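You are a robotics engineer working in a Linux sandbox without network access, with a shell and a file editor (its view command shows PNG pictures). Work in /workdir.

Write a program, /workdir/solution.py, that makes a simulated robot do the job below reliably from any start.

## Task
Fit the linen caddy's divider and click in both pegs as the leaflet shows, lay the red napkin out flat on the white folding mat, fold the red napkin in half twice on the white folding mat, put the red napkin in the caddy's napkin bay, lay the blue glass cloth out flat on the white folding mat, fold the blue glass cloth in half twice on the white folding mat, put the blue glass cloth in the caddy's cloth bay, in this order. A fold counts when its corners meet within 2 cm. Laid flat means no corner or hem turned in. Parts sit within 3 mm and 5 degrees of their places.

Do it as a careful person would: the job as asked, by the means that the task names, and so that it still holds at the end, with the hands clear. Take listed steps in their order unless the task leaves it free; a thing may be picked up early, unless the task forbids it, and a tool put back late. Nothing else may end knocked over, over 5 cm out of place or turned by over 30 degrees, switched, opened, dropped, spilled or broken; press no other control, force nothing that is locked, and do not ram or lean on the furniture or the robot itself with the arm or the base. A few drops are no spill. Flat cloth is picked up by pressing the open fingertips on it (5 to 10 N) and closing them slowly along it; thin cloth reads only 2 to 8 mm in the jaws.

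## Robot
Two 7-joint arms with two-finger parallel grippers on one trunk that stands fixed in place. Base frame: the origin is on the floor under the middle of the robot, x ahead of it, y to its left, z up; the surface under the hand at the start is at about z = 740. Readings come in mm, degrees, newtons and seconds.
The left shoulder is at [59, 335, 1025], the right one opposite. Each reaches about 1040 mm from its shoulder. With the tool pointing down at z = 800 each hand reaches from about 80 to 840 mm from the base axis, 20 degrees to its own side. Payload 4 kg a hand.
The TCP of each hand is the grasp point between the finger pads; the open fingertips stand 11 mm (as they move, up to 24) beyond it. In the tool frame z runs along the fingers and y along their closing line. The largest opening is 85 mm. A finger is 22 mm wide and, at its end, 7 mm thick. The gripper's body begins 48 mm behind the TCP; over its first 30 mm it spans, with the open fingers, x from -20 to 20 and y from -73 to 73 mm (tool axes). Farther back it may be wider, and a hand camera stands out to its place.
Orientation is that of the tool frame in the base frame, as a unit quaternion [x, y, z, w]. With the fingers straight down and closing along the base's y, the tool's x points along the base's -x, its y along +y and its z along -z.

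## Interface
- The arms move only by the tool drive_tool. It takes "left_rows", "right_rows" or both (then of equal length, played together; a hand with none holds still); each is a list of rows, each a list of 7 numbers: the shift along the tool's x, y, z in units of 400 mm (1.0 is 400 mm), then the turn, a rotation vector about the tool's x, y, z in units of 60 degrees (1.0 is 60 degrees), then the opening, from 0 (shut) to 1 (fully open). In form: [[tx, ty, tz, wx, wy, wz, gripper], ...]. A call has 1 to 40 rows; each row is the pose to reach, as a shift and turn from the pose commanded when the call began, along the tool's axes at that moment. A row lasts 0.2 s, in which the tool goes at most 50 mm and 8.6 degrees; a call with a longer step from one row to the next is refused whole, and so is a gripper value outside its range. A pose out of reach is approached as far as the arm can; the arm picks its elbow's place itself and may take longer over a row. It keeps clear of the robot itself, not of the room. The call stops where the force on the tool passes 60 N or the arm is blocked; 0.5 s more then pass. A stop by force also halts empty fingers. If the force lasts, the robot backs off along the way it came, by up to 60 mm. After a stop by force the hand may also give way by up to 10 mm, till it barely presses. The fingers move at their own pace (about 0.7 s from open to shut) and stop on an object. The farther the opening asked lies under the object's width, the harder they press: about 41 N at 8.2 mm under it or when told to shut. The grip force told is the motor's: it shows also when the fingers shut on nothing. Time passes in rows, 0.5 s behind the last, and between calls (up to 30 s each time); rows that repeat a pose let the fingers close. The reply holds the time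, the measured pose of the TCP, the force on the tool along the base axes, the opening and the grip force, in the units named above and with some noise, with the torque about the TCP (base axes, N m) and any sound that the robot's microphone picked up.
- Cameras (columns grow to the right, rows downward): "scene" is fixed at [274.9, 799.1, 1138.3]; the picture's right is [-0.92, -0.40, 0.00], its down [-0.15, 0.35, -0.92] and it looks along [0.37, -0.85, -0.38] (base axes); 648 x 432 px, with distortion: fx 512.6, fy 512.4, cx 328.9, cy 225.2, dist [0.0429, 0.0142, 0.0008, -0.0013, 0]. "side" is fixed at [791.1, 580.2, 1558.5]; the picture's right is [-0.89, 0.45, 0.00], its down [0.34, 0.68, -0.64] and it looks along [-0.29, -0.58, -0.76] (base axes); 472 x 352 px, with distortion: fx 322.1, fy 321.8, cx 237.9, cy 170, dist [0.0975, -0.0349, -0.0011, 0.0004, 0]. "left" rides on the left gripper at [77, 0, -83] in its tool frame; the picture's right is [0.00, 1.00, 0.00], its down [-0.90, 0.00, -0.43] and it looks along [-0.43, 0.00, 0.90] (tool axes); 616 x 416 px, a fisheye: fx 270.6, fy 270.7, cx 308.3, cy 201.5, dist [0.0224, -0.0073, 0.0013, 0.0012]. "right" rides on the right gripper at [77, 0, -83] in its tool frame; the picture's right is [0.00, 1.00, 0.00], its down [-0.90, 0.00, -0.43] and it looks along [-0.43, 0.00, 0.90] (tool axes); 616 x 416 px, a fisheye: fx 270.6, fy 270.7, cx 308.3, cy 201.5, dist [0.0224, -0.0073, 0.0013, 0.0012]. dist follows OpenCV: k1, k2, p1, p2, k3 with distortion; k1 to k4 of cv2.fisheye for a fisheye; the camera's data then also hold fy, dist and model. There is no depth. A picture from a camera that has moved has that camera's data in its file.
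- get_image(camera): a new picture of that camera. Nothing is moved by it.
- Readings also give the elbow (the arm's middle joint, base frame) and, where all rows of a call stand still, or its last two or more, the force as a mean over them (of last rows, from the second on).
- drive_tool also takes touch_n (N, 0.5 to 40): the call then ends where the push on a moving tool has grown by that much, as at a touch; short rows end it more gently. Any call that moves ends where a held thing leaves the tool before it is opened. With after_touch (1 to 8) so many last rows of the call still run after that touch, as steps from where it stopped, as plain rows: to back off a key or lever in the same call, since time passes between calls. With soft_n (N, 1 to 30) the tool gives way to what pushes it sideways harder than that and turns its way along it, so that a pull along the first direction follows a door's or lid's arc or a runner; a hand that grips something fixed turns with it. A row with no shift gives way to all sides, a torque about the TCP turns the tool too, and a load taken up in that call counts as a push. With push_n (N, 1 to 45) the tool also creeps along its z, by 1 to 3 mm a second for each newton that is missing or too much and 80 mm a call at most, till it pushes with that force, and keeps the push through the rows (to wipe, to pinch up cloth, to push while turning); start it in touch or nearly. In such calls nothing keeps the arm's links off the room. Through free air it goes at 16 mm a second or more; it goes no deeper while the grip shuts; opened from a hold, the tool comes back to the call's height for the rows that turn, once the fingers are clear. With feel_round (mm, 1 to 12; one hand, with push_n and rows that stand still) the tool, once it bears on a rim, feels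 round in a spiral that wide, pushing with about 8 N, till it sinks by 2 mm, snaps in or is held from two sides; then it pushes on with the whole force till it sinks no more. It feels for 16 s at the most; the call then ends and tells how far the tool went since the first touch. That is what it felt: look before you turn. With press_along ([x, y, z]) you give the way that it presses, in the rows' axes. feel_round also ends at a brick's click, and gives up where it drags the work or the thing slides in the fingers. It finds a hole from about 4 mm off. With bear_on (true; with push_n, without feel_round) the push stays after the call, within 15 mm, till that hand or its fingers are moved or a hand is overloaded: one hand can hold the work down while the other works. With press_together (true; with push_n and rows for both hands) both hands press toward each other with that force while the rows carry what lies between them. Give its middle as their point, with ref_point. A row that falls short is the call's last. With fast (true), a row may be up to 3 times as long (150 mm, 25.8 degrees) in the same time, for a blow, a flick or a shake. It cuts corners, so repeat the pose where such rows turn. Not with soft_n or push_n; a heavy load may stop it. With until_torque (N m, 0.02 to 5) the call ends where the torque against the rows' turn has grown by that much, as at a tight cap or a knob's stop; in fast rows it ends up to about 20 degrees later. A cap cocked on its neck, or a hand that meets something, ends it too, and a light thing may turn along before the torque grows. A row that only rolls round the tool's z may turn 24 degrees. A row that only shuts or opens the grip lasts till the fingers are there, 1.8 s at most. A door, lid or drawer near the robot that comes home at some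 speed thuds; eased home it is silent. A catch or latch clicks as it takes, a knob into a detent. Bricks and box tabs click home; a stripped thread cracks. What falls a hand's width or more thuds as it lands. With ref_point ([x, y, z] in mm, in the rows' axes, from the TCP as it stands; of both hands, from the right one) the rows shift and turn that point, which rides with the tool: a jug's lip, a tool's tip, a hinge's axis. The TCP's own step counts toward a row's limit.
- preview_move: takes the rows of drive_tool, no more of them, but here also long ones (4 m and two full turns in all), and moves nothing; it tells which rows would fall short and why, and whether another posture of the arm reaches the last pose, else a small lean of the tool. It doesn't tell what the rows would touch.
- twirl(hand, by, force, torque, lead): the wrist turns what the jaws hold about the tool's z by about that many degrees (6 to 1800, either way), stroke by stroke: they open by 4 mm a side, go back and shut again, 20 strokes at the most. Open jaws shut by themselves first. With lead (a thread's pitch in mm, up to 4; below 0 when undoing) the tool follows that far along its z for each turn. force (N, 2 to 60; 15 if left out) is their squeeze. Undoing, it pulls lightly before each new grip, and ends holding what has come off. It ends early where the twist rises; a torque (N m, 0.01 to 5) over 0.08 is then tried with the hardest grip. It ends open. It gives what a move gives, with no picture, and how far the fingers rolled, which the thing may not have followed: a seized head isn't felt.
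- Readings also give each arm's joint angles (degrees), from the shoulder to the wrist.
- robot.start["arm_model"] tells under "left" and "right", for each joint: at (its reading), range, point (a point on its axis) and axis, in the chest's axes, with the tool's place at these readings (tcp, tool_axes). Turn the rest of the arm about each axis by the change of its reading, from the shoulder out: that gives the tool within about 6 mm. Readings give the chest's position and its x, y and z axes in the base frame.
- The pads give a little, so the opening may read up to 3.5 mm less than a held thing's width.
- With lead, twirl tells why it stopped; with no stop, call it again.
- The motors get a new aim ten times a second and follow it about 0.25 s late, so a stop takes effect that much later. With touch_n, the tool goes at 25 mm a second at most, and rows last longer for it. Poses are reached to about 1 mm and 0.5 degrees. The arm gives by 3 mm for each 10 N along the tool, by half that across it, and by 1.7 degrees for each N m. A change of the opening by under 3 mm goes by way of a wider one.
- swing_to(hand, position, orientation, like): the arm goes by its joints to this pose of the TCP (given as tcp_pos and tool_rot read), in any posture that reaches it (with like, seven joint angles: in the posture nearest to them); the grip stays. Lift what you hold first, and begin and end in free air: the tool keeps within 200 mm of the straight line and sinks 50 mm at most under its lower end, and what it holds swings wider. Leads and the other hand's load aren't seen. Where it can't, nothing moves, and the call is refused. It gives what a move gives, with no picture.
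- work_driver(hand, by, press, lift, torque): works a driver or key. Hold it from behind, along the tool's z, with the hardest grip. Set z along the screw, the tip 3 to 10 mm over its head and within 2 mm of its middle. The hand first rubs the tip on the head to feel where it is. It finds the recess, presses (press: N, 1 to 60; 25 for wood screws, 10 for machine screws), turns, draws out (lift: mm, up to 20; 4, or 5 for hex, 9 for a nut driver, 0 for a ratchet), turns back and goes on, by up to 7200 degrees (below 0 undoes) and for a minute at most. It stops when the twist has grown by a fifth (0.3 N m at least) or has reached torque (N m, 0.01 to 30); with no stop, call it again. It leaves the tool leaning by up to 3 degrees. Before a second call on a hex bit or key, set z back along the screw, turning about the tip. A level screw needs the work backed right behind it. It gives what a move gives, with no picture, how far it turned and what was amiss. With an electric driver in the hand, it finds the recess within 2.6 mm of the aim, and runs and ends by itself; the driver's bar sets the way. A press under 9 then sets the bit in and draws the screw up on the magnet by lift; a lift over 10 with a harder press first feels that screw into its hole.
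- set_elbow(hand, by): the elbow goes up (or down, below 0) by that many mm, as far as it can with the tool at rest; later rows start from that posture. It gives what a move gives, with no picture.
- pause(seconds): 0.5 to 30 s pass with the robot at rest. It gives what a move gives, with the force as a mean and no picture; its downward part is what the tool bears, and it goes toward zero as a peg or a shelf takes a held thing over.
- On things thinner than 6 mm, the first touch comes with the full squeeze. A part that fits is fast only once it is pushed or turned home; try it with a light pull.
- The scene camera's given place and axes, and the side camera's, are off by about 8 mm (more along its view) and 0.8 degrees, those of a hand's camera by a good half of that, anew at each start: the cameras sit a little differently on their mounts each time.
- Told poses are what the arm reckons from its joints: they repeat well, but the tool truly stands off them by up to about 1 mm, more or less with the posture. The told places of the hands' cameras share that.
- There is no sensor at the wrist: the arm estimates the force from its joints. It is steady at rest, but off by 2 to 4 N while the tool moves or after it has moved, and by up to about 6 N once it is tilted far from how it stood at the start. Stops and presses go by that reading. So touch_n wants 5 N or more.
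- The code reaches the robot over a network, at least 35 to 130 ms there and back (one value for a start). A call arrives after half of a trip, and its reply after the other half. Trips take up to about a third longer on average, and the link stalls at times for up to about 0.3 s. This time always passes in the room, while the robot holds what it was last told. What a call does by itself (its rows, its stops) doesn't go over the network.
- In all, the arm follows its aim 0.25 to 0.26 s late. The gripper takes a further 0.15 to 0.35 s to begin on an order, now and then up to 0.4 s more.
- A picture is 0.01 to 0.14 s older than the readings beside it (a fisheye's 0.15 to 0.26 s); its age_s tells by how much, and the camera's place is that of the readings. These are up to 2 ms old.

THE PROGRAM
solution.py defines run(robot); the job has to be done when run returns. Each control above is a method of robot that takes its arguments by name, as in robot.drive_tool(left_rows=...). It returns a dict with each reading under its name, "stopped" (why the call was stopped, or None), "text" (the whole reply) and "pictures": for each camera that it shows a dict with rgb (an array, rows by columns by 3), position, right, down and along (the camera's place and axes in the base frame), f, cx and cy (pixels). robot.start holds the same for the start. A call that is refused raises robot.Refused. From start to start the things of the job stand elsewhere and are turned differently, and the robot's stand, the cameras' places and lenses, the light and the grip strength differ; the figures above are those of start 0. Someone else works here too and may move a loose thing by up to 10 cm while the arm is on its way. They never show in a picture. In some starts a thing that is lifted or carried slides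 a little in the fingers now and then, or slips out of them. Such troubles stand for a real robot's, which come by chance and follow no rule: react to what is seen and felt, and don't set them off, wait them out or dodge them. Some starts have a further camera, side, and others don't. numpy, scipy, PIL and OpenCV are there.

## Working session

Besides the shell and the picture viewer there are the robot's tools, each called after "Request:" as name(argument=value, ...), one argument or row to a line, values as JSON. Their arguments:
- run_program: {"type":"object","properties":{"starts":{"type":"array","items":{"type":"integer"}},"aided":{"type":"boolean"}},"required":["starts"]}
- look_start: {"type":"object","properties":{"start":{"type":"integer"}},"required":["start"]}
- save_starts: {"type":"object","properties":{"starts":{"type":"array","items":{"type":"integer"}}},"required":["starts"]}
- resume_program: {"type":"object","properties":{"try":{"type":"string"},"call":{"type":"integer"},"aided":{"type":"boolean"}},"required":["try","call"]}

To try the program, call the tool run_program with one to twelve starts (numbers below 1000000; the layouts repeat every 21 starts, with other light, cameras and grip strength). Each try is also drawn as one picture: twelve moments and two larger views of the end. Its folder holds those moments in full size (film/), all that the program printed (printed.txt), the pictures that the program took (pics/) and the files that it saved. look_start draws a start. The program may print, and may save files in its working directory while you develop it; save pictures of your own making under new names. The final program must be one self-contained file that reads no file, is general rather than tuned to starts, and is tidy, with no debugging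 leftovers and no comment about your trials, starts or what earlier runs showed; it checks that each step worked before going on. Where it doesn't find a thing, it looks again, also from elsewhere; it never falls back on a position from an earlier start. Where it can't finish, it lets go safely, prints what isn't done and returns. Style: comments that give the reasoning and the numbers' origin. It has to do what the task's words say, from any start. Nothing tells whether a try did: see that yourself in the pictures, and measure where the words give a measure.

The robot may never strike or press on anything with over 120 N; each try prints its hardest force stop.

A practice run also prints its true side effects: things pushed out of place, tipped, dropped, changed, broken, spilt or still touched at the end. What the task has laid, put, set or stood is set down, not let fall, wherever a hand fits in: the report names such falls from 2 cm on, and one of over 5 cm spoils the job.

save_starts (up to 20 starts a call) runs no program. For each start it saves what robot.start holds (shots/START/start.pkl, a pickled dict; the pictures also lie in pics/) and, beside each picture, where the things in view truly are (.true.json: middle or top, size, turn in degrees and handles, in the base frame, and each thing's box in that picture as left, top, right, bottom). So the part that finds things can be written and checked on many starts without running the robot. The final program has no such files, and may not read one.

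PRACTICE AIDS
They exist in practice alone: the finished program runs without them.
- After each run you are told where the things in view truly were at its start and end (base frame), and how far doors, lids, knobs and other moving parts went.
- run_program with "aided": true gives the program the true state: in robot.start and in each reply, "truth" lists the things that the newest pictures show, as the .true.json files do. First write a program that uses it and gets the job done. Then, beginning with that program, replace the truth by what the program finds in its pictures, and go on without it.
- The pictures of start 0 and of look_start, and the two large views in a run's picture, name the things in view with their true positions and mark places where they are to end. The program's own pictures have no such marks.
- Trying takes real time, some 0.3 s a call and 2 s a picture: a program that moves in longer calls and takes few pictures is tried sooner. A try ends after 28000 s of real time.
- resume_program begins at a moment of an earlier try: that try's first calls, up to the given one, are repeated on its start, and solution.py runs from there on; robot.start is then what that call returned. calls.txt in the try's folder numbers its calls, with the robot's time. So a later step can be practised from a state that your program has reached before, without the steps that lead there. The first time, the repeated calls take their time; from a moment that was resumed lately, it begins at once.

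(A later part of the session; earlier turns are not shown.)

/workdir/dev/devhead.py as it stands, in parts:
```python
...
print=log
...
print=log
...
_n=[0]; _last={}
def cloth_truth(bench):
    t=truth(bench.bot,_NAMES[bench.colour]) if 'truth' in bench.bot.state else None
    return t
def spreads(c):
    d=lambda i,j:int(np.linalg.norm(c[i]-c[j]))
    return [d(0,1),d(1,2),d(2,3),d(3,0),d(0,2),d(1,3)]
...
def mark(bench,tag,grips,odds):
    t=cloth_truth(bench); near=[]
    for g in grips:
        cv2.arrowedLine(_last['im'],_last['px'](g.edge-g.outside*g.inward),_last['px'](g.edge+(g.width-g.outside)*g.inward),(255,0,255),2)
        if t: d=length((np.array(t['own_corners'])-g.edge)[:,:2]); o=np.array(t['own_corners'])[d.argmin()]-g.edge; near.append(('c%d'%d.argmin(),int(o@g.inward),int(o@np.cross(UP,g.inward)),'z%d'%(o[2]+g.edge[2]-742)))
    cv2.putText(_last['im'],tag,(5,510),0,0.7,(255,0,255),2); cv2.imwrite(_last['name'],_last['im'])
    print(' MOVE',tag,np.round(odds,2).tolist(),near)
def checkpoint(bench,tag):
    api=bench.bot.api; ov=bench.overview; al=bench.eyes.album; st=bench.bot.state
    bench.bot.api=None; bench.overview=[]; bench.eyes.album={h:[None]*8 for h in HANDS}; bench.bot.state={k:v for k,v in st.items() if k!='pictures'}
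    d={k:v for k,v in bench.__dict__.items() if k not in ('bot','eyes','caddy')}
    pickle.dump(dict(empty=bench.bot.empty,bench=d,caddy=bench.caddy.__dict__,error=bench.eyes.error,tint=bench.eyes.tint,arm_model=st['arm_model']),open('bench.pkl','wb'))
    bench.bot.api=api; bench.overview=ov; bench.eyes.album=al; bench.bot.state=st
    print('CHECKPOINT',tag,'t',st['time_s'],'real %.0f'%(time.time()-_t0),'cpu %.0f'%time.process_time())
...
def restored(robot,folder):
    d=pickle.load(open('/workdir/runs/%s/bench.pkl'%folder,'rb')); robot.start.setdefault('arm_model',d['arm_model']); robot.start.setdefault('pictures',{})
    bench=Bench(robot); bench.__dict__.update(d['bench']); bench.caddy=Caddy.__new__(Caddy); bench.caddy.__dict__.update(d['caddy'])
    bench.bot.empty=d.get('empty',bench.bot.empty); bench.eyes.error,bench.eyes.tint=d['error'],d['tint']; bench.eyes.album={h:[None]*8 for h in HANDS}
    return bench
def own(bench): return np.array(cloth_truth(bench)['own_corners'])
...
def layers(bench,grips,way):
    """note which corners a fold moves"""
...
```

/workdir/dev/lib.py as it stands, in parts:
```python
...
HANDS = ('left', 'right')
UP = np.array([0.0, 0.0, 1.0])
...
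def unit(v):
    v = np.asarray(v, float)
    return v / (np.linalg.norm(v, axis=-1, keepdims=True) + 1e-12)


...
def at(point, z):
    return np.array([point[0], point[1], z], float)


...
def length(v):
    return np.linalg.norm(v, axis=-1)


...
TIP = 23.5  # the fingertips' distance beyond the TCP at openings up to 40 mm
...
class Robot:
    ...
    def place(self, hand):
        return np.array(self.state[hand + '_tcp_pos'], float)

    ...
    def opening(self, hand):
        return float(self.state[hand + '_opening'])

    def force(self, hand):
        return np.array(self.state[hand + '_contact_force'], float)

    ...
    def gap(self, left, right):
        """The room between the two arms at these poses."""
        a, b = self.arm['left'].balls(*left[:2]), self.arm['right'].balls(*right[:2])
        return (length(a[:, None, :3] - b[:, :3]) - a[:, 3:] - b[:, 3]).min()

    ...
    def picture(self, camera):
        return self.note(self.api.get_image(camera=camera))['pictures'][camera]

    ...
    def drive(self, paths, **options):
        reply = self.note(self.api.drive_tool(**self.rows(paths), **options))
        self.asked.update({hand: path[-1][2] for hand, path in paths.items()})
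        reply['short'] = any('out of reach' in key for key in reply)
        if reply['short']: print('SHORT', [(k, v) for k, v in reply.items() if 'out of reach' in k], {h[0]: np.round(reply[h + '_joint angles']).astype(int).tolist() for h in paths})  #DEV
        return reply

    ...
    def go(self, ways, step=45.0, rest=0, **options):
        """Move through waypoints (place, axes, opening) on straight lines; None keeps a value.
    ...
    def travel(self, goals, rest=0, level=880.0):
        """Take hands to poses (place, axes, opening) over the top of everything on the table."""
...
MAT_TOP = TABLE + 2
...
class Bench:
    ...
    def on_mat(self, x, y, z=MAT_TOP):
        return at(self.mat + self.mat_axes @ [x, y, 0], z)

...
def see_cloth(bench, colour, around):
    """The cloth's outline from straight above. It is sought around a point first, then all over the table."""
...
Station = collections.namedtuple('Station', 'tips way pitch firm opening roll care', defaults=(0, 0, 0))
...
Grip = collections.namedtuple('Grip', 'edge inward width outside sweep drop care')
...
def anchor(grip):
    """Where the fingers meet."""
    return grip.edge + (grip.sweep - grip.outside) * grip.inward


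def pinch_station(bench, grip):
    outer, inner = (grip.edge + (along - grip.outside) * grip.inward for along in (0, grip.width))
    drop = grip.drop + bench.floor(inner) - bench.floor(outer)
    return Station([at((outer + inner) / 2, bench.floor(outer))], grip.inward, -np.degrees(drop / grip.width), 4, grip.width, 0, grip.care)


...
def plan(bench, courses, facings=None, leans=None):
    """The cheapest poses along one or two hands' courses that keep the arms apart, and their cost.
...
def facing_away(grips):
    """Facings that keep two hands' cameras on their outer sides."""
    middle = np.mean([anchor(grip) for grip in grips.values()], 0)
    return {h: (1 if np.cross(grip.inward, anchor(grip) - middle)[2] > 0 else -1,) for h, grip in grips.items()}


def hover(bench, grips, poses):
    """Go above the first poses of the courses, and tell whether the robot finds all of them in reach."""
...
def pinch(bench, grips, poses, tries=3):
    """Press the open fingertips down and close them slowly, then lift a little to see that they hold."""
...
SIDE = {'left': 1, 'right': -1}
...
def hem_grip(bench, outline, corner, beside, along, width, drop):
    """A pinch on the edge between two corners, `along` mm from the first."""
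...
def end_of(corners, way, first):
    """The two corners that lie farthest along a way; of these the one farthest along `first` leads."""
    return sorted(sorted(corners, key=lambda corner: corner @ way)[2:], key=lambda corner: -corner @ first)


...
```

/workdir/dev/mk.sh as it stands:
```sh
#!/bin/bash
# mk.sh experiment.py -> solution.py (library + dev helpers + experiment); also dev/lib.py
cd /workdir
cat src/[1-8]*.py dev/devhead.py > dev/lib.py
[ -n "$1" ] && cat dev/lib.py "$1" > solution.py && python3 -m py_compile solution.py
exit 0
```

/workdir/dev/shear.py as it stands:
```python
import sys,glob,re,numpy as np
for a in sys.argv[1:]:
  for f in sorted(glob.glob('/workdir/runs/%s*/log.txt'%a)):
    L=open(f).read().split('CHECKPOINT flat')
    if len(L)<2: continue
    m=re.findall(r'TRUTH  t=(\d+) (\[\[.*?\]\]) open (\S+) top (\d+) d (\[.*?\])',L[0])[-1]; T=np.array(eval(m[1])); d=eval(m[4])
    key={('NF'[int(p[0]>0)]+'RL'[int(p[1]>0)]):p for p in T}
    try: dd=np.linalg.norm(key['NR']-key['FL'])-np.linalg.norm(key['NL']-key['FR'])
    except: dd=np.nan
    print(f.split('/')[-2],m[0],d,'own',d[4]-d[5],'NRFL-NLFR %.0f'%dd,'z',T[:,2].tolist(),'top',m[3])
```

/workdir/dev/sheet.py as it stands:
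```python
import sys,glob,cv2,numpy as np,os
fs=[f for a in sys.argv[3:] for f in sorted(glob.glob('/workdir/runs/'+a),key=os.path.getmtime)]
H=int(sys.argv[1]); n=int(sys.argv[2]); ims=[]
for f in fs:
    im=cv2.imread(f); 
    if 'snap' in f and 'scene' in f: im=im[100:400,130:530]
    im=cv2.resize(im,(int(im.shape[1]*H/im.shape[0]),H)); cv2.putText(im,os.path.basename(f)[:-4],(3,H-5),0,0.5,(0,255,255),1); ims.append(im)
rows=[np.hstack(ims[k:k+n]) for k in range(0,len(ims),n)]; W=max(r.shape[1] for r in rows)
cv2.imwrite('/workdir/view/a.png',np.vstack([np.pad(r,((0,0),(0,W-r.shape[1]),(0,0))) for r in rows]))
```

```bash
cd /workdir; cat dev/e44.py; echo -------; cat dev/e41.py; echo ------; cat src/70_outline.py src/50_bench.py
```

```text
def tuck(point, way, width=54):
    return Grip(at(point, MAT_TOP) - width / 2 * way, way, width, 0, width / 2, 0, 0.01)
def cs(bench, tag):
    T = own(bench) - at(bench.mat, 742); print(' ', tag, 't%.0f' % bench.bot.state['time_s'], T.round().astype(int).tolist(), 'top', int(cloth_truth(bench)['top_z'] - 742), 'd', spreads(T))
def snap(bench, tag, cams=('scene', 'side')):
    for c in cams:
        try: cv2.imwrite('snap_%s_%s.png' % (tag, c), bench.bot.picture(c)['rgb'][..., ::-1])
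        except Exception as e: pass
def hang_course(bench, grip, end, way, hang, extra=40, pitch=30):
    start = anchor(grip); top = end - (hang + extra) * way
    st = lambda p, z, pi=0, firm=0.2: Station([at(p, MAT_TOP + z)], way, pi, firm)
    return [pinch_station(bench, grip), st(start, 60), st(start + 0.3 * (top - start), hang + 5), st(top, hang + 15), st(top + 25 * way, hang - 3, 5),
            st(top + 70 * way, hang - 30, 10), st(end - 45 * way, 45, 20), st(end, 7, pitch, 0.5)]
def let_go(bench, hands, way):
    bot = bench.bot
    bot.drive({h: [(bot.place(h) - back * bot.axes(h)[:, 2], bot.axes(h), 20) for back in (0, 0.3, 0, 0.3, 4, 12, 24, 40)] for h in hands})

def held(tips, camera, pitch_way, pitch):
    axes = turn(np.cross(UP, pitch_way), pitch) @ tool(bearing(camera))
    return tips - TIP * axes[:, 2], axes, None

def run(robot):
    bench = restored(robot, '050_start1504'); bench.colour = 'blue'; bot = bench.bot
    outline = see_cloth(bench, 'blue', bench.mat); cs(bench, 'flat')
    corners = outline.corners()[0]; x, y = bench.mat_axes.T[:2]
    back, front = (end_of(corners, s * x, y) for s in (-1, 1))
    mids = [(a + b) / 2 for a, b in zip(back, front)]; line = unit(mids[0] - mids[1]); way = np.cross(line, UP)
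    half = (length(front[0] - back[0]) + length(front[1] - back[1])) / 4 + 4; L = length(mids[0] - mids[1]) + 8; c = np.mean(mids, 0); q = L / 2 - 30; hang = half - 22
    grips = {h: tuck(c + SIDE[h] * q * line, way) for h in HANDS}
    cost, poses = plan(bench, {h: hang_course(bench, g, bench.mat + 53 * x + SIDE[h] * q * y, x, hang, pitch=15) for h, g in grips.items()}, facing_away(grips)); print('cost', cost)
    hover(bench, grips, poses); mark(bench, 'fold', list(grips.values()), [0]); layers(bench, grips, x)
    pinch(bench, grips, poses); cs(bench, 'pinched')
    bot.go({h: poses[h][1:4] for h in HANDS}, step=30, rest=3); cs(bench, 'hanging')
    bot.go({h: poses[h][4:] for h in HANDS}, step=22, rest=3); cs(bench, 'down')
    top = lambda z, a=0, b=0: bench.on_mat(a, b, MAT_TOP + z)
    X0, Y0, end = 45, -140, 50
    bot.go({h: [held(top(z, a, b + SIDE[h] * q), SIDE[h] * y, x, 0) for z, a, b in ((70, 35, 0), (hang + 15, 0, -20), (hang + 25, X0, -40))] for h in HANDS}, step=30, rest=2); cs(bench, 'hanging'); snap(bench, 'hang')
    def U(phi, g, centre, pitch):
        cph, sph = np.cos(np.radians(phi)), np.sin(np.radians(phi))
        return {h: held(centre + SIDE[h] * (q * cph * (1 - 0.08 * sph) + g / 2 * sph) * y, SIDE[h] * y * cph + x * sph, -x * cph + SIDE[h] * y * sph, pitch * np.clip((phi - 30) / 45, 0, 1)) for h in HANDS}
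    g, pitch = 18, 30
    path = [U(phi, g, top(hang + 25, X0, -40 + (Y0 + 40) * phi / 90), pitch) for phi in range(10, 91, 10)]
    print(bot.reaches({h: [p[h] for p in path] for h in HANDS}))
    bot.go({h: [p[h] for p in path[:5]] for h in HANDS}, step=20, rest=2); cs(bench, 'half U'); snap(bench, 'halfU')
    bot.go({h: [p[h] for p in path[5:]] for h in HANDS}, step=20, rest=4); cs(bench, 'U'); snap(bench, 'U'); joints(bench)
    for h in HANDS: cv2.imwrite('snap_U_%s.png' % h, bot.picture(h)['rgb'][..., ::-1])
    path = [U(90, g, top(z, X0, b), pitch) for z, b in ((hang - 3, Y0 + 30), (hang - 25, Y0 + 85), (50, end - 45), (10, end))]
    bot.go({h: [p[h] for p in path] for h in HANDS}, step=20, rest=2); cs(bench, 'down'); snap(bench, 'down2')
    front = bot.tips('left'); let_go(bench, ['left'], y); bot.go({'left': [(bot.place('left') + 100 * y + 100 * UP, None, None)]}); cs(bench, 'one free'); snap(bench, 'onefree')
    bot.go({'right': [held(front + 6 * UP - g / 2 * y, x, y, 0), held(front + 2 * UP, x, y, 25)]}, step=15, rest=1); cs(bench, 'over'); snap(bench, 'over')
    let_go(bench, ['right'], y); cs(bench, 'free')
    outline = see_cloth(bench, 'blue', bench.mat); cs(bench, 'twice'); checkpoint(bench, 'twice'); snap(bench, 'twice')
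    # stow
    corners = outline.corners()[0]; grip = hem_grip(bench, outline, *end_of(corners, y, x), 42, 50, 3.6)
    caddy = bench.caddy; w = caddy.y; aside = (anchor(grip) - outline.middle) @ x
    end = caddy.bay('blue') + aside * caddy.x + (half / 2 - 22 + 8) * w
    st = lambda p, z, pi=0, firm=0.2: Station([at(p, MAT_TOP + z)], -w, -pi, firm)
    course = [pinch_station(bench, grip), st(anchor(grip) - 15 * y, 70), st(anchor(grip) - 30 * y, hang + 60), st(end - (hang + 60) * w, hang + 60), st(end - (hang + 30) * w, hang + 10),
              st(end - (hang - 30) * w, hang - 10), st(end - 45 * w, 65, 10), st(end, 14, 20, 0.5)]
    cost, poses = plan(bench, {'left': course}); print('cost', cost); grips = {'left': grip}
    hover(bench, grips, poses); mark(bench, 'stow', [grip], [0])
    pinch(bench, grips, poses); cs(bench, 'pinched')
    bot.go({'left': poses['left'][1:4]}, step=25, rest=2); cs(bench, 'hanging'); snap(bench, 'hang3')
    bot.go({'left': poses['left'][4:]}, step=20, rest=2); cs(bench, 'down'); snap(bench, 'down3')
    let_go(bench, ['left'], y); cs(bench, 'free')
    outline = see_cloth(bench, 'blue', caddy.bay('blue')); cs(bench, 'stowed'); snap(bench, 'stowed')
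-------
ROUNDS = 14
def setup(robot):
    bench=Bench(robot); bench.survey()
    allt={x['name']:x for x in list(robot.start['truth'])+list(bench.bot.state['truth'])}
    t=allt.get('parts holder') or allt['caddy divider']; c=np.array(t['centre']); a=heading(t['yaw'])
    if t['name']!='parts holder': c=c-[17,0,0]
    bench.holder=[(c-75*a,c+75*a,35,HOLDER_TOP),(c+[17,0,0]-94*a,c+[17,0,0]+94*a,12,804)]
    MASKS.extend(np.array(x['centre']) for n,x in allt.items() if 'peg' in n)
    return bench
def run(robot):
    bench=setup(robot)
    n=START(); k=n//21
    al=(18,28)[k//2%2]
    P.update(first=(al,40,2.2),second=[(al,41,3.6),(22,42,3.6)],fsmooth=bool(k//4%3==1))
    P.update((dict(stow='hem',stowW=42),dict(stow='hem',stowW=62,stowalong=28),dict(stow='diag',stowW=56))[k%3])
    colour='blue' if k%2 else 'red'
    if colour=='blue': P['drag_x']=90
    print(colour,{k:P[k] for k in ('first','fsmooth','stow','stowW')})
    try: do_cloth(bench,colour)
    except Setback as e: print('SETBACK',e)
    checkpoint(bench,'end')
------


# ---------------------------------------------------------------- seeing cloth

CLOTH_SIDES = {'red': np.array([290.0, 290.0]), 'blue': np.array([263.0, 303.0])}  # measured lying flat

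Vertex = collections.namedtuple('Vertex', 'index point inward angle')


class Outline:
    """A cloth's outline from above: points 2 mm apart, counter-clockwise."""

    def __init__(self, rim, whole):
        self.whole = whole
        flat = rim[:, :2].astype(np.float32)
        if cv2.contourArea(flat, oriented=True) < 0:
            rim = rim[::-1]
        run = np.r_[0, np.cumsum(length(np.diff(rim, axis=0, append=rim[:1])))]
        self.rim = np.stack([np.interp(np.arange(0, run[-1], 2), run[:-1], values, period=run[-1]) for values in rim.T], -1)
        self.area = cv2.contourArea(flat)
        box = cv2.boxPoints(cv2.minAreaRect(flat))
        self.box = np.insert(box if cv2.contourArea(box, oriented=True) > 0 else box[::-1], 2, rim[0, 2], axis=1).astype(float)
        self.middle = self.box.mean(0)

    def vertices(self):
        """The convex bends of the outline, judged over 24 mm each way."""
        before, after = (np.roll(self.rim, shift, 0) - self.rim for shift in (12, -12))
        angles = np.where(np.cross(after, before)[:, 2] > 0, angle(before, after), 180)
        return [Vertex(k, self.rim[k], unit(unit(before[k]) + unit(after[k])), angles[k])
                for k in np.flatnonzero((angles == ndimage.minimum_filter1d(angles, 21, mode='wrap')) & (angles < 150))]

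    def stretch(self, first, last):
        return np.roll(self.rim, -first, 0)[:(last - first) % len(self.rim) + 1]

    def waviness(self, first, last):
        """How far the outline between two of its points strays from the straight line."""
        part = self.stretch(first, last)
        return length(np.cross(part - part[0], unit(part[-1] - part[0]))).max()

    def corners(self):
        """The four corners of a flat cloth, and how far short of each it ends.

        A corner is where its two hems would meet. Hems bow by 10 mm, so each is followed only near
        the corner, yet beyond the 25 mm that a pinched tip spoils."""
        def meeting(one, other):
            lines = []
            for part in (one, other):
                dx, dy, x, y = cv2.fitLine(part[:, :2].astype(np.float32), cv2.DIST_HUBER, 2, 0.01, 0.01).ravel()
                lines.append((dy, -dx, dx * y - dy * x))
            meet = np.cross(*lines)
            return at(meet / (meet[2] + 1e-9), self.box[0, 2])

        found = []
        for corner in self.box:
            rim = np.roll(self.rim, -int(length(self.rim - corner).argmin()), 0)
            point = meeting(rim[14:48], rim[-48:-14])
            found.append(point if length(point - corner) < 45 and angle(rim[40] - rim[14], rim[-40] - rim[-14]) < 115 else corner)
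        return np.array(found), np.array([length(self.rim - corner).min() for corner in found])

    def nearest(self, point):
        return int(length(self.rim - point).argmin())


def outline_in(cam, colour, centre, allowed, z=MAT_TOP + 2):
    """The largest patch of a colour where `allowed` holds, or None if it is too small for a cloth."""
    view = TopView(cam, centre, 330, z)
    patch = ((np.nan_to_num(shown(cam, colour, view.grid)) > 0.5) & allowed(view.grid)).astype(np.uint8)
    # The glass cloth's white stripes are 6 mm wide.
    patch = cv2.morphologyEx(patch, cv2.MORPH_CLOSE, cv2.getStructuringElement(cv2.MORPH_ELLIPSE, (13, 13)))
    patch = cv2.morphologyEx(patch, cv2.MORPH_OPEN, np.ones((3, 3)))
    rim = max(cv2.findContours(patch, cv2.RETR_EXTERNAL, cv2.CHAIN_APPROX_NONE)[0], key=cv2.contourArea, default=None)
    if rim is None or cv2.contourArea(rim) < 4000:
        return None
    columns, rows = rim[:, 0].T
    whole = ndimage.binary_erosion(view.seen, iterations=4)[rows, columns].all()
    return Outline(ndimage.gaussian_filter1d(view.points(rim[:, 0]), 1.5, axis=0, mode='wrap'), whole)


def see_cloth(bench, colour, around):
    """The cloth's outline from straight above. It is sought around a point first, then all over the table."""
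    bot = bench.bot

    def on_table(points):
        # The floor tiles, which are red too, show beyond the table's edge, 25 mm before the mat.
        x, y, _ = np.moveaxis((points - bench.mat) @ bench.mat_axes, -1, 0)
        for p in MASKS: x = np.where(length((points - p)[..., :2]) < 22, 999, x)  #DEV
        return (x > -MAT_HALF[0] - 22) & (x < 330) & (bench.caddy.local(points)[..., 1] < 95)

    for target in [around] + [bench.on_mat(x, y) for x, y in ((0, -350), (0, 0), (30, 290), (50, -620))]:
        for height in (420, 470, 500):
            hand = 'right' if target[1] < 130 else 'left'
            other = HANDS[hand == 'left']
            bot.travel({hand: bot.viewing(hand, target, height), other: bot.parked(other)}, rest=2)
            cam = bench.eyes.look(hand)
            outline = outline_in(cam, colour, target, on_table)
            sketch(bench, colour, cam, outline, target)  #DEV
            if outline is None:
                break
            if outline.whole and length((outline.middle - target)[:2]) < 130:
                return outline
            target = outline.middle
        else:
            return outline
    raise Setback('the %s cloth is not to be seen' % colour)


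# ---------------------------------------------------------------- the workplace

class Bench:
    """The robot, its cameras and what is known of the table."""

    def __init__(self, robot):
        self.bot = Robot(robot)
        self.eyes = Eyes(self.bot)
        self.mat = None  # the middle of its top
        self.mat_axes = None
        self.caddy = None
        self.pegged = []  # the colours of the pegs that are in
        self.holder = []  # as obstacles
        self.overview = []

    def survey(self):
        """Look over the table from three sides with each hand: it shows the things and calibrates the cameras."""
        bot, eyes = self.bot, self.eyes
        posts = {'left': np.array([480.0, 200, 1010]), 'right': np.array([480.0, -230, 1010])}
        for hand in HANDS:
            # The arms may start wound up; a swing brings each into the elbow-up posture.
            if not bot.swing(hand, posts[hand], tool(0, 15)):
                bot.travel({hand: (posts[hand], tool(0, 15), None)})
        bot.go({h: [(None, None, 0)] for h in HANDS}, rest=3)
        bot.empty = {h: bot.opening(h) for h in HANDS}
        print('empty', bot.empty)  #DEV
        for yaw, lean in ((80, 40), (-80, 40), (0, 15)):
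            bot.go({h: [(posts[h], tool(yaw, lean), bot.FULL)] for h in HANDS}, rest=2)
            for hand in HANDS:
                eyes.album[hand].append(eyes.noted(hand, bot.picture(hand)))
        for hand in HANDS:
            eyes.learn_mount(hand, posts[hand])
        taken = eyes.album['left'][-3:] + eyes.album['right'][-3:]
        mat = find_mat([eyes.corrected(cam) for cam in taken[1:4] + taken[5:]])
        if mat is None:
            raise Setback('the mat is not to be seen')
        self.mat, self.mat_axes = mat[:3], turn(UP, mat[3])
        for hand in HANDS:
            eyes.learn_tint(hand, self.mat)
        self.overview = [eyes.corrected(cam) for cam in taken]
        self.caddy = find_caddy(self.overview, self.mat + [0, 200, 0], 450)
        if self.caddy is None:
            self.search_caddy()

    def alone(self, hand):
        """Park the other hand."""
        other = HANDS[hand == 'left']
        if np.linalg.norm(self.bot.place(other) - self.bot.parked(other)[0]) > 20:
            self.bot.travel({other: self.bot.parked(other)})

    def search_caddy(self):
        self.alone('left')
        for along, aside in ((0, 380), (200, 380), (-120, 380), (0, 200)):
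            target = self.mat + [along, aside, 0]
            self.caddy = find_caddy([self.eyes.view('left', target, 330)], target, 350, self.pegged)
            if self.caddy:
                return
        raise Setback("the caddy's sockets are not to be seen")

    def measure_caddy(self):
        """Look straight down on the sockets. Returns the picture."""
        for _ in range(2):
            target = (self.caddy.socket('red') + self.caddy.socket('blue')) / 2
            cam = self.eyes.view('left', target, 220, yaws=bearing(self.caddy.x) + np.array([90, -90]), learn=True)
            found = find_caddy([cam], target, 250, self.pegged)
            if found:
                self.caddy = found
                return cam
            self.search_caddy()
        raise Setback("the caddy's sockets are not to be seen")

    def obstacles(self):
        return self.caddy.obstacles() + self.holder

    def on_mat(self, x, y, z=MAT_TOP):
        return at(self.mat + self.mat_axes @ [x, y, 0], z)

    def floor(self, point):
        """The height of what a thing at this place lies on."""
        if np.all(np.abs(self.caddy.local(point)[:2]) < [194, 97]):
            return CADDY_FLOOR
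        return MAT_TOP if np.all(np.abs((point - self.mat) @ self.mat_axes)[:2] < MAT_HALF) else TABLE
```

```bash
cd /workdir; cat src/80_cloth.py; ls runs | tail -20
```

```text
# ---------------------------------------------------------------- laying flat

SIDE = {'left': 1, 'right': -1}


def lifting_course(bench, grips, hand):
    """From two pinches straight up, then round and over until the cloth hangs across the mat."""
    tips = {h: anchor(grip) - 4 * grip.inward for h, grip in grips.items()}
    line, middle, grip = tips['left'] - tips['right'], (tips['left'] + tips['right']) / 2, grips[hand]
    swing, square = wrap(bearing(bench.mat_axes[:, 1]) - bearing(line)), unit(np.cross(line, UP))
    # The closing line turns the short way until it is square to the line between the hands.
    ahead, first = 1 if square @ grip.inward > 0 else -1, pinch_station(bench, grip)
    return [first._replace(way=ahead * first.way, pitch=ahead * first.pitch),
            Station([at(tips[hand], MAT_TOP + 90)], ahead * grip.inward, 0, 0.19)] + [
        Station([at(middle + moved * (bench.mat - middle) + SIDE[hand] * turn(UP, swung * swing) @ line / 2, MAT_TOP + rise)],
                turn(UP, swung * swing) @ square, 0, 0.1, 0, 28 * SIDE[hand])
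        for moved, swung, rise in ((0.3, 0, 200), (0.7, 0.2, 290), (1, 0.6, 320), (1, 1, 320))]


def laying_course(bench, hand, span, hang, ahead, aside, beyond):
    """Lay the hanging cloth down away from the robot, dragging it, until the hands are `ahead` of the mat's middle.

    With `beyond` its hem is first let down past the table's edge, 197 mm before the mat's middle.
    Drawn up over that edge and over the mat's, the trailing tips can't get under the cloth."""
    x, side = bench.mat_axes[:, 0], SIDE[hand]
    if beyond:
        path = (-185, hang + 32), (-222, hang + 15), (-222, hang - 50), (-150, hang - 70), (ahead - 160, 140), (ahead - 85, 60)
    else:
        path = (ahead - hang - 40, hang + 30), (ahead - hang - 22, hang - 5), (ahead - hang + 45, hang - 50), (ahead - 110, 100)
    y = aside + side * span / 2
    # A corner is let go along its diagonal and well pitched, else its tip keeps standing up.
    return [Station([bench.on_mat(along, y, MAT_TOP + rise)], x, 12, 0.1, 0, 28 * side) for along, rise in path] + [
        Station([bench.on_mat(ahead - 45, y, MAT_TOP + 30)], turn(UP, 30 * side) @ x, 20, 0.2),
        release_station(bench.on_mat(ahead, y, MAT_TOP + 4), turn(UP, 45 * side) @ x, 20, wipe=10)]


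def turns_over(grips):
    """Whether the side that is now on top will lie underneath."""
    line = grips['left'].edge - grips['right'].edge
    return sum(np.cross(grip.inward, line)[2] for grip in grips.values()) > 0


def pair_plans(bench, grips):
    """The ways to share two grips between the hands, as (cost, grips, poses)."""
    for one, other in (grips, grips[::-1]):
        line, taken = one.edge - other.edge, {'left': one, 'right': other}
        # The arms don't cross: the left hand is the left one, or at the cloth's left side the far one.
        if unit(line) @ bench.mat_axes[:, 1] > (-0.4 if unit(line) @ bench.mat_axes[:, 0] > 0 else 0.35):
            cost, poses = plan(bench, {h: lifting_course(bench, taken, h) + laying_course(
                bench, h, min(length(line) + 10, 285), 280, 135, 0, False) for h in HANDS})
            yield cost, taken, poses


def stretch(bench, longest):
    """Move the hands apart until the cloth between them is taut. Returns their span."""
    bot, across, zero = bench.bot, bench.mat_axes[:, 1], None
    while True:
        span = length(bot.tips('left') - bot.tips('right')) + 10
        bot.go({h: [(bot.place(h) + SIDE[h] * 5 * across, None, None)] for h in HANDS})
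        pull = (bot.force('right') - bot.force('left')) @ across / 2
        # The force reading shifts by a few newtons whenever the arms start to move, so the first step sets its zero.
        zero = pull if zero is None else zero
        print(' %.0f:%.1f' % (span, pull - zero), end='')  #DEV
        if not all(bot.holding(h) for h in HANDS):
            raise Setback('the cloth slid from the fingers')
        if pull - zero > 3 or span > longest:
            return span - 1.2 * (pull - zero) - 2


def spread(bench, grips, poses, size, odds):
    """Lift the cloth by two pinches, pull it taut between them and lay it out on the mat."""
    bot, x = bench.bot, bench.mat_axes[:, 0]
    pinch(bench, grips, poses)
    # A clean tip reads 2.4 mm at the most and takes 6 mm from the span; a kinked one takes more.
    held = sum(np.interp(bot.opening(h), (2.2, 3), (6, 16)) for h in HANDS)
    odds = {h: odds[h] if bot.opening(h) < 4.5 else min(odds[h], 0.5) for h in HANDS}
    bot.go({h: poses[h][1:6] for h in HANDS}, step=45, rest=1)
    bot.raise_elbows(HANDS)
    span = stretch(bench, length(size))
    cloth_probe(bench, 'hanging span %.0f' % span)  #DEV
    misses = np.abs(span + held - size)
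    # The left hand stays 150 mm from the mat's middle at most, which leaves room beside the caddy.
    if misses.min() < 28:
        hang = size[1 - misses.argmin()] - held / 2
        ahead, aside = (hang - held / 2) / 2, min(5, 152 - (span + held) / 2)
    elif span > size.max():
        hang, ahead, aside = 230, 90, 135 - span / 2
    else:
        # The hem below the likelier corner comes to lie near the mat's middle.
        hang, ahead, aside = size.max(), 130, min((odds['right'] - odds['left']) * span / 3, 115 - span / 2)
    for beyond in (True, False)[int(misses.min() >= 28 or not P['beyond']):]:
        courses = {h: laying_course(bench, h, span, hang, ahead, aside, beyond) for h in HANDS}
        cost, poses = plan(bench, courses, {h: (facing_of(bot.axes(h), x),) for h in HANDS}, {h: 0 for h in HANDS})
        print('  lay: held %.0f' % held, misses, 'beyond', beyond, 'cost %.0f' % cost, 'flip', turns_over(grips))  #DEV
        if cost < 300 and bot.reaches(poses):
            break
    else:
        raise Setback('the arms would not reach')
    bot.go({h: poses[h][:1 + beyond] for h in HANDS}, step=35, rest=3)
    bot.go({h: poses[h][1 + beyond:] for h in HANDS}, step=30)
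    heads = [(bot.tips(h), 0.95 if misses.min() < 12 else odds[h]) for h in HANDS]
    cloth_probe(bench, 'down ' + in_jaws(bench, HANDS))  #DEV
    release(bench, {h: course[-1].way for h, course in courses.items()}, wipe=10)
    return heads, x


def corner_odds(outline, trail):
    """The outline's vertices with the chance that each is a corner of the cloth.

    A crease meets a hem at 90 degrees or more, so a sharper vertex is a corner unless a pinch made
    it. What trails last behind the hands hung lowest, and that is always a corner."""
    vertices, odds = outline.vertices(), []
    for vertex in vertices:
        chance = np.interp(vertex.angle, (95, 115, 150), (0.8, 0.3, 0.05))
        if trail is not None:
            heads, way = trail
            if vertex.point @ way < (outline.rim @ way).min() + 12:
                chance = max(chance, np.interp(vertex.angle, (110, 150), (0.95, 0.5)))
            for head, was in heads:
                if length((vertex.point - head)[:2]) < 45:
                    chance = was * np.interp(vertex.angle, (115, 150), (1, 0.5))
        odds.append(chance)
    return vertices, odds


def promising_pairs(outline, size, trail):
    """Pairs of vertices for the two hands, as (promise, vertices, their odds of being corners)."""
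    pairs = []
    for (a, p), (b, q) in itertools.combinations(zip(*corner_odds(outline, trail)), 2):
        apart = length(a.point - b.point)
        if apart < 105:
            continue
        match = np.interp(min(np.abs(apart + 4 - size)), (14, 35), (1, 0))
        straight = min(outline.waviness(a.index, b.index), outline.waviness(b.index, a.index)) < 16
        # Two neighbouring corners end the search. A corner and a point of its hem bring a neighbour to light.
        neighbours = 0 if apart > size.max() + 20 else 0.35 + 0.4 * match + 0.25 * match * straight
        ending = max(p * q, 0.5 * match * max(p, q)) * neighbours
        opening = max(p, q) * (0.2 + 0.2 * straight + 0.1 * min(apart / 200, 1)) * (apart < size.max() + 20)
        # Taking the same two points again would change little.
        again = trail is not None and all(any(length((v.point - head)[:2]) < 50 for head, _ in trail[0]) for v in (a, b))
        pairs.append(((ending + (1 - ending) * opening) * (0.25 if again else 1), (a, b), (p, q)))
    return pairs


def vertex_grip(bench, vertex, chance, veer):
    """A fold springs out of the narrow pinch that suits a corner."""
    width = np.interp(chance, (0.5, 0.8, 0.9), (52, 42, P['tipW']))
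    return edge_grip(bench, vertex.point, turn(UP, veer) @ vertex.inward, width, 9, width * np.radians(3))


def drag_by_an_edge(bench, outline, trail, missed):
    """Drag the cloth over the mat by its likeliest corner."""
    options = []
    for vertex, chance in zip(*corner_odds(outline, trail)):
        for hand, veer in itertools.product(HANDS, (0, -30, 30)):
            grip = vertex_grip(bench, vertex, chance, veer)
            cost, poses = plan(bench, {hand: [pinch_station(bench, grip)]})
            cost += 0.1 * abs(veer) + 25 * (hand == 'left') + 40 * (1 - chance)
            options.append((cost + 30 * sum(length(vertex.point - point) < 25 for point in missed), {hand: grip}, poses, chance))
    _, grips, poses, chance = first_in_reach(bench, options)
    mark(bench, 'drag', list(grips.values()), [chance])  #DEV
    missed += [grip.edge for grip in grips.values()]
    pinch(bench, grips, poses)
    head, way = drag(bench, *grips)
    return [(head, chance)], way


def sides(outline, corners):
    """Like promising_pairs(), for a cloth that lies nearly flat."""
    vertices = []
    for corner in corners:
        inward = unit(corners.mean(0) - corner)
        near = outline.rim[length(np.cross(outline.rim - corner, inward)) < 11]
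        vertices.append(Vertex(0, corner + ((near - corner) @ inward).min() * inward, inward, 90))
    return [(0.9, (vertices[k - 1], vertices[k]), (0.95, 0.95)) for k in range(4)]


def spread_once(bench, outline, size, pairs, trail, missed):
    """The most promising move that the arms can make. Returns where the hands let go, and their way.

    `missed` lists the points where a move has failed since the cloth last changed."""
    best = -np.inf, None
    pairs = [(promise * 0.6 ** sum(length(v.point - point) < 25 for v in pair for point in missed), pair, odds)
             for promise, pair, odds in pairs if length((outline.middle - bench.mat)[:2]) < 200]
    for promise, pair, odds in sorted(pairs, key=lambda pair: -pair[0])[:6]:
        for veers in [(0, 0)] + list(itertools.product((25, -25), repeat=2)):
            if promise - 0.1 * any(veers) <= max(best[0], 0.12):
                break
            grips = [vertex_grip(bench, *choice) for choice in zip(pair, odds, veers)]
            for cost, taken, poses in pair_plans(bench, grips):
                # A pinch turns a tip under. Only if the cloth is turned over does it come to the top, to be smoothed out.
                merit = promise * (1 if turns_over(taken) else 1 - 0.4 * promise ** 2) - 0.1 * any(veers) - max(cost - 45, 0) / 200
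                if cost < 130 and merit > best[0]:
                    best = merit, (taken, poses, size, dict(zip(HANDS, odds if taken['left'] is grips[0] else odds[::-1])))
                    best_cost = cost  #DEV
    if best[1] is None:
        return drag_by_an_edge(bench, outline, trail, missed)
    mark(bench, 'pair %.2f cost %.0f' % (best[0], best_cost), list(best[1][0].values()), list(best[1][3].values()))  #DEV
    missed += [grip.edge for grip in best[1][0].values()]
    if not hover(bench, *best[1][:2]):
        raise Setback('the arms would not reach')
    return spread(bench, *best[1])


def flatness(outline, size):
    """None unless the cloth lies open; else its corners, how far short of each it ends, and whether its hems lie well."""
    if outline.area < 0.85 * size.prod():
        return None
    corners, gaps = outline.corners()
    ends = [outline.nearest(corner) for corner in corners]
    waves = max(outline.waviness(ends[k - 1], ends[k]) for k in range(4))
    sides = length(corners - np.roll(corners, 1, 0))
    short = min((np.tile(wanted, 2) - sides for wanted in (size, size[::-1])), key=lambda short: np.abs(short).sum()).max()
    print('  flat? gaps', gaps, 'waves %.0f short %.0f area %.2f' % (waves, short, outline.area / size.prod()))  #DEV
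    if gaps.max() > 45 or waves > 35 or short > 45:
        return None
    # A hem that is turned in takes 20 mm or more from the outline, and a blunt corner some of that too.
    return corners, gaps, max(waves - 4, short) < 16 + max(gaps.max() - 10, 0) and outline.area > 0.955 * size.prod()


def lay_flat(bench, colour, around):
    """Returns the flat cloth's outline."""
    size, trail, missed, smoothed = CLOTH_SIDES[colour], None, [], 0
    for _ in range(ROUNDS):
        outline = see_cloth(bench, colour, around)
        around = outline.middle
        corners, gaps, even = flatness(outline, size) or (None, None, False)
        defects(bench, corners, gaps)  #DEV
        # A tip that stands upright falls 9 mm short of its corner, one that is turned in 12 mm or more.
        if smoothed and even and gaps.max() < 9 and np.all(np.abs((corners - bench.mat) @ bench.mat_axes)[:, :2] < MAT_HALF + 10):
            return outline
        if smoothed and bench.bot.state['time_s'] > P['until'] and corners is not None: return outline  #DEV
        if bench.bot.state['time_s'] > P['until'] + 60: break  #DEV
        try:
            if corners is not None and (smoothed == 0 or smoothed < 3 and gaps.max() > 8):
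                outward = unit(corners - corners.mean(0))
                smooth(bench, [(corner - max(62, 2 * gap + 10) * way, way) for corner, way, gap in zip(corners, outward, gaps) if gap > 8 or not smoothed])
                smoothed += 1
            else:
                pairs = promising_pairs(outline, size, trail) if corners is None else sides(outline, corners)
                trail = spread_once(bench, outline, size, pairs, trail, missed)
                around, missed, smoothed = bench.mat, [], 0
        except Setback as trouble:
            print('Laying out the %s cloth: %s.' % (colour, trouble))
            if any(bench.bot.tips(h)[2] > CADDY_RIM + 30 and bench.bot.asked[h] == 0 for h in HANDS):
                trail, missed, around = None, [], bench.mat
            put_down(bench)
    raise Setback("the %s cloth won't lie flat" % colour)
049_start1189
049_start1217
049_start1224
049_start1252
050_start1262
050_start1284
050_start1310
050_start1336
050_start1364
050_start1383
050_start1389
050_start1415
050_start1441
050_start1469
050_start1476
050_start1504
051_start1504
052_start1504
053_start1504
054_start1504
```

```bash
cd /workdir; cat >> dev/devhead.py <<'EOF'
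def cs(bench, tag):
    if not cloth_truth(bench): return
    T = own(bench) - at(bench.mat, 742); print(' ', tag, 't%.0f' % bench.bot.state['time_s'], T.round().astype(int).tolist(), 'top', int(cloth_truth(bench)['top_z'] - 742), 'd', spreads(T), 'open', cloth_truth(bench)['lies_open'])
def snap(bench, tag, cams=('scene', 'side')):
    for c in cams:
        try: cv2.imwrite('snap%02d_%s_%s.png' % (len(_n), tag, c), bench.bot.picture(c)['rgb'][..., ::-1])
        except Exception as e: pass
    _n.append(0)
EOF
cat > dev/e46.py <<'EOF'
def tuck(point, way, width=54):
    return Grip(at(point, MAT_TOP) - width / 2 * way, way, width, 0, width / 2, 0, 0.01)
def hang_path(start, end, way, hang, extra=40):
    top = end - (hang + extra) * way
    return [(at(p, MAT_TOP + z), s) for p, z, s in ((start, 60, 0), (start + 0.3 * (top - start), hang + 5, 0), (top, hang + 15, 0), (top + 25 * way, hang - 3, .15),
            (top + 70 * way, hang - 30, .33), (end - 45 * way, 45, .66), (end, 7, 1))]
def hang_course(bench, grip, end, way, hang, extra=40, pitch=30, roll=0):
    return [pinch_station(bench, grip)] + [Station([p], way, s * pitch, 0.5 if s == 1 else 0.2, 0, roll) for p, s in hang_path(anchor(grip), end, way, hang, extra)]
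def let_go(bench, hands):
    bot = bench.bot
    bot.drive({h: [(bot.place(h) - back * bot.axes(h)[:, 2], bot.axes(h), 20) for back in (0, 0.3, 0, 0.3, 4, 12, 24, 40)] for h in hands})
def fold_once(bench, colour):
    bot = bench.bot
    outline = see_cloth(bench, colour, bench.mat); cs(bench, 'flat')
    corners = outline.corners()[0]; x, y = bench.mat_axes.T[:2]
    back, front = (end_of(corners, s * x, y) for s in (-1, 1))
    mids = [(a + b) / 2 for a, b in zip(back, front)]; line = unit(mids[0] - mids[1]); way = np.cross(line, UP)
    half = (length(front[0] - back[0]) + length(front[1] - back[1])) / 4 + 4; L = length(mids[0] - mids[1]) + 8; c = np.mean(mids, 0); q = L / 2 - 30; hang = half - 22
    grips = {h: tuck(c + SIDE[h] * q * line, way) for h in HANDS}
    cost, poses = plan(bench, {h: hang_course(bench, g, bench.mat + 53 * x + SIDE[h] * q * y, x, hang, pitch=30) for h, g in grips.items()}, facing_away(grips)); print('cost', cost)
    hover(bench, grips, poses); layers(bench, grips, x)
    pinch(bench, grips, poses)
    bot.go({h: poses[h][1:4] for h in HANDS}, step=30, rest=3)
    bot.go({h: poses[h][4:] for h in HANDS}, step=22, rest=1); let_go(bench, HANDS); cs(bench, 'once')
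    outline = see_cloth(bench, colour, bench.mat); checkpoint(bench, 'once')
    return outline
def run(robot):
    bench = restored(robot, '050_start1504'); bench.colour = 'blue'; bot = bench.bot; x, y = bench.mat_axes.T[:2]
    outline = fold_once(bench, 'blue')
    corners = outline.corners()[0]
    near, far = (end_of(corners, s * x, y) for s in (-1, 1))
    L = length(near[0] - near[1]); along = unit(near[0] - near[1] + far[0] - far[1]); across = np.cross(along, UP)
    mid = np.mean(near, 0); closed = outline.rim[np.argmin(np.abs((outline.rim - np.mean(far, 0)) @ along) + 0.2 * length(outline.rim - np.mean(far, 0)))]
    width = (closed - mid) @ across; print('strip', L, width)
    B = hem_grip(bench, outline, near[0], near[1], L / 2 + 11, 44, 3.6); A = tuck(closed - 14 * across, along)
    hang = L / 2 + 4 - 22; span = width - 14 - 21
    endA = bench.on_mat(width / 2 - 14, 53)
    pathA = hang_path(anchor(A), endA, y, hang)
    courseA = [pinch_station(bench, A)] + [Station([p], y, 30 * s, 0.5 if s == 1 else 0.2, 0, -10) for p, s in pathA]
    courseB = [pinch_station(bench, B)] + [Station([p - span * x + (15 - 7 * s) * UP - 5 * (1 - s) * y], x, -30, 0.5, 0, 30 * s) for p, s in pathA]
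    cB, pB = plan(bench, {'left': courseB}); cA, pA = plan(bench, {'right': courseA}, {'right': (-1,)}); print('costs', cA, cB, [round(bot.gap(b, a)) for a, b in zip(pA['right'], pB['left'])])
    hover(bench, {'left': B}, pB); mark(bench, 'fold2', [A, B], [0]); layers(bench, {'left': B}, y)
    pinch(bench, {'left': B}, pB); cs(bench, 'B'); snap(bench, 'B', ('side', 'left'))
    axes = pB['left'][1][1]; tips = at(B.edge + 21 * B.inward, MAT_TOP + 10)
    bot.go({'left': [(tips - TIP * axes[:, 2], axes, None)]}, step=15)
    p, r, _ = pA['right'][0]
    bot.travel({'right': (p + 40 * UP, r, 54)})
    pinch(bench, {'right': A}, pA); cs(bench, 'A'); snap(bench, 'A')
    poses = dict(pA, **pB)
    bot.go({h: poses[h][1:2] for h in HANDS}, step=20, rest=1); cs(bench, 'ridge'); snap(bench, 'ridge')
    bot.go({h: poses[h][2:4] for h in HANDS}, step=30, rest=3); cs(bench, 'hang'); snap(bench, 'hang'); print([bot.opening(h) for h in HANDS], [bot.force(h) for h in HANDS])
    bot.go({h: poses[h][4:] for h in HANDS}, step=22, rest=1); cs(bench, 'down'); snap(bench, 'down'); let_go(bench, HANDS); cs(bench, 'free')
    outline = see_cloth(bench, 'blue', bench.mat); cs(bench, 'twice'); checkpoint(bench, 'twice'); snap(bench, 'twice')
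EOF
dev/mk.sh dev/e46.py; python3 dev/shear.py 050 | head -20
```

```text
050_start1262 184 [297, 289, 277, 283, 423, 386] own 37 NRFL-NLFR 37 z [1, 12, 8, 12] top 12
050_start1284 279 [277, 312, 277, 302, 422, 404] own 18 NRFL-NLFR -18 z [1, 1, 4, 15] top 15
050_start1336 293 [278, 307, 267, 312, 414, 409] own 5 NRFL-NLFR 5 z [3, 9, 1, 1] top 13
050_start1364 190 [286, 283, 296, 294, 418, 401] own 17 NRFL-NLFR -16 z [2, 12, 6, 12] top 12
050_start1389 216 [288, 282, 294, 283, 415, 396] own 19 NRFL-NLFR 20 z [1, 16, 11, 1] top 16
050_start1441 184 [297, 297, 280, 279, 426, 387] own 39 NRFL-NLFR -39 z [1, 7, 1, 16] top 16
050_start1469 265 [281, 311, 249, 281, 412, 380] own 32 NRFL-NLFR -32 z [4, 1, 7, 1] top 11
050_start1476 245 [293, 294, 299, 295, 423, 412] own 11 NRFL-NLFR -12 z [3, 13, 9, 1] top 13
050_start1504 177 [276, 312, 278, 311, 425, 408] own 17 NRFL-NLFR 16 z [2, 1, 2, 1] top 7
```

Request:
resume_program(
  try="050_start1504",
  call=72,
  aided=true,
)

```text
start 1504: the program crashed; ended at 248 s after 33 calls; force stops 0; side effects: glass cloth is still touched; picture: runs/055_start1504/film.png
truly, at the start (base frame, mm): caddy divider middle [687.0, -114.0, 779.0], turned -94.0 degrees; red marker peg middle [701.0, -278.0, 754.0], turned -161.0 degrees; blue marker peg middle [741.0, -220.0, 754.0], turned 173.0 degrees; red napkin middle [398.0, -428.0, 759.0], its own corners [[420.0, -440.0, 741.0], [323.0, -348.0, 741.0], [317.0, -392.0, 741.0], [392.0, -476.0, 741.0]], 25% lying open; white folding mat top [448.0, -135.0, 742.0], turned 90.0 degrees; caddy's napkin bay top [389.0, 153.0, 744.0], turned 90.0 degrees; blue glass cloth middle [541.0, -562.0, 762.0], its own corners [[471.0, -561.0, 743.0], [511.0, -624.0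, 741.0], [593.0, -614.0, 741.0], [527.0, -540.0, 741.0]], 23% lying open; caddy's cloth bay top [585.0, 153.0, 744.0], turned 90.0 degrees; linen caddy middle [487.0, 166.0, 760.0], turned 0.0 degrees; parts holder middle [670.0, -112.0, 754.0], turned -94.0 degrees
truly, at the end (base frame, mm): caddy divider middle [687.0, -114.0, 779.0], turned -94.0 degrees; red marker peg middle [701.0, -278.0, 754.0], turned -161.0 degrees; blue marker peg middle [741.0, -220.0, 754.0], turned 173.0 degrees; red napkin middle [398.0, -428.0, 759.0], its own corners [[420.0, -440.0, 741.0], [322.0, -348.0, 741.0], [317.0, -392.0, 741.0], [392.0, -476.0, 741.0]], 26% lying open; white folding mat top [448.0, -135.0, 742.0], turned 90.0 degrees; caddy's napkin bay top [389.0, 153.0, 744.0], turned 90.0 degrees; blue glass cloth middle [438.0, -212.0, 846.0], its own corners [[355.0, -211.0, 812.0], [356.0, -209.0, 816.0], [375.0, -187.0, 771.0], [371.0, -162.0, 787.0]], 13% lying open; caddy's cloth bay top [585.0, 153.0, 744.0], turned 90.0 degrees; parts holder middle [670.0, -112.0, 754.0], turned -94.0 degrees; leaflet middle [885.0, -145.0, 873.0], turned -89.0 degrees; linen caddy middle [487.0, 166.0, 760.0], turned 0.0 degrees
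truly, parts that move: brown mailer right inner wall turns from 90 (shut) to 0 (open) degrees: 0 at the start, 0 to 0 on the way, 0 at the end; brown mailer right wall top turns from 90 (shut) to 0 (open) degrees: 0 at the start, 0 to 0 on the way, 0 at the end; brown mailer right outer wall turns from 90 (shut) to 0 (open) degrees: -0 at the start, -0 to -0 on the way, -0 at the end; brown mailer right back ear turns from 90 (shut) to 0 (open) degrees: 0 at the start, 0 to 0 on the way, 0 at the end; brown mailer right lid wing turns from 90 (shut) to 0 (open) degrees: 0 at the start, 0 to 0 on the way, 0 at the end; brown mailer right front ear turns from 90 (shut) to 0 (open) degrees: -0 at the start, -0 to -0 on the way, -0 at the end
Traceback (most recent call last):
  File "solution.py", line 2126, in run
    bot.go({h: poses[h][2:4] for h in HANDS}, step=30, rest=3); cs(bench, 'hang'); snap(bench, 'hang'); print([bot.opening(h) for h in HANDS], [bot.force(h) for h in HANDS])
    ~~~~~~^^^^^^^^^^^^^^^^^^^^^^^^^^^^^^^^^^^^^^^^^^^^^^^^^^^^
  File "solution.py", line 393, in go
    raise Unreached('a pose is out of reach')
<run_path>.Unreached: a pose is out of reach
```

```bash
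cd /workdir; cat runs/055*/log.txt; python3 dev/sheet.py 380 4 '055*/look*.jpg' '055*/snap*.png'
```

```text
LOOK 1 blue area 1.02 box [280.1 318.3] whole True
  TRUTH  t=179 [[-128, -165, 2], [147, -152, 1], [145, 159, 2], [-132, 145, 1]] open 0.99 top 7 d [276, 312, 278, 311, 425, 408]
  flat t179 [[-128, -166, 2], [148, -153, 1], [146, 159, 2], [-132, 145, 1]] top 7 d [276, 312, 278, 311, 425, 408] open 0.99
cost 9.767972998181262
   q hover {'l': [42, 42, 10, 96, -20, 40, -111], 'r': [29, 36, 29, 114, -28, 37, -72]}
  pinched [('l', 'W54', 'lean-8', 2.5), ('r', 'W54', 'lean0', 3.7)]  l:c3[27, -114, -11] r:c1[28, -114, -15]
  once t209 [[-65, -162, 3], [-63, -152, 1], [-58, 159, 1], [-64, 150, 1]] top 20 d [10, 311, 10, 312, 321, 302] open 0.51
LOOK 2 blue area 0.51 box [328.9 140.3] whole True
  TRUTH  t=213 [[-65, -161, 3], [-63, -151, 1], [-58, 159, 1], [-64, 150, 1]] open 0.51 top 20 d [10, 311, 10, 312, 321, 302]
CHECKPOINT once t 213.4 real 71 cpu 2
strip 313.51053818290757 125.9622081772196
costs 0.1340057662154498 9.165641920106502 [17, 54, 30, -16, 13, 54, 56, 50]
   q hover {'l': [43, 52, -26, 78, 30, 55, 13], 'r': [-1, 20, 35, 103, -17, 52, 23]}
 MOVE fold2 [0] [('c1', -139, 111, 'z1'), ('c1', 6, -138, 'z1')]
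  pinched [('l', 'W44', 'lean0', 2.8)]  l:c1[127, 36, -5]
  B t230 [[-67, -152, 10], [-64, -142, 8], [-61, 152, 1], [-65, 143, 2]] top 36 d [10, 294, 9, 295, 304, 285] open 0.45
  pinched [('r', 'W54', 'lean0', 2.5)]  r:c3[-111, -131, -11]
  A t244 [[-49, -154, 3], [-56, -146, 1], [-54, 156, 1], [-54, 146, 3]] top 30 d [10, 302, 10, 300, 310, 292] open 0.45
  ridge t246 [[-89, -86, 1], [-82, -79, 2], [-51, 144, 1], [-53, 135, 2]] top 95 d [9, 225, 9, 223, 233, 215] open 0.36
SHORT [('left hand out of reach, approached as far as the arm can', 'row 6 (row 6: the arm would meet the other arm; short by 9.0 mm and 0.0 degrees)')] {'l': [67, 44, -9, 72, 41, 61, -2], 'r': [26, 35, 21, 85, -14, 72, -2]}
```

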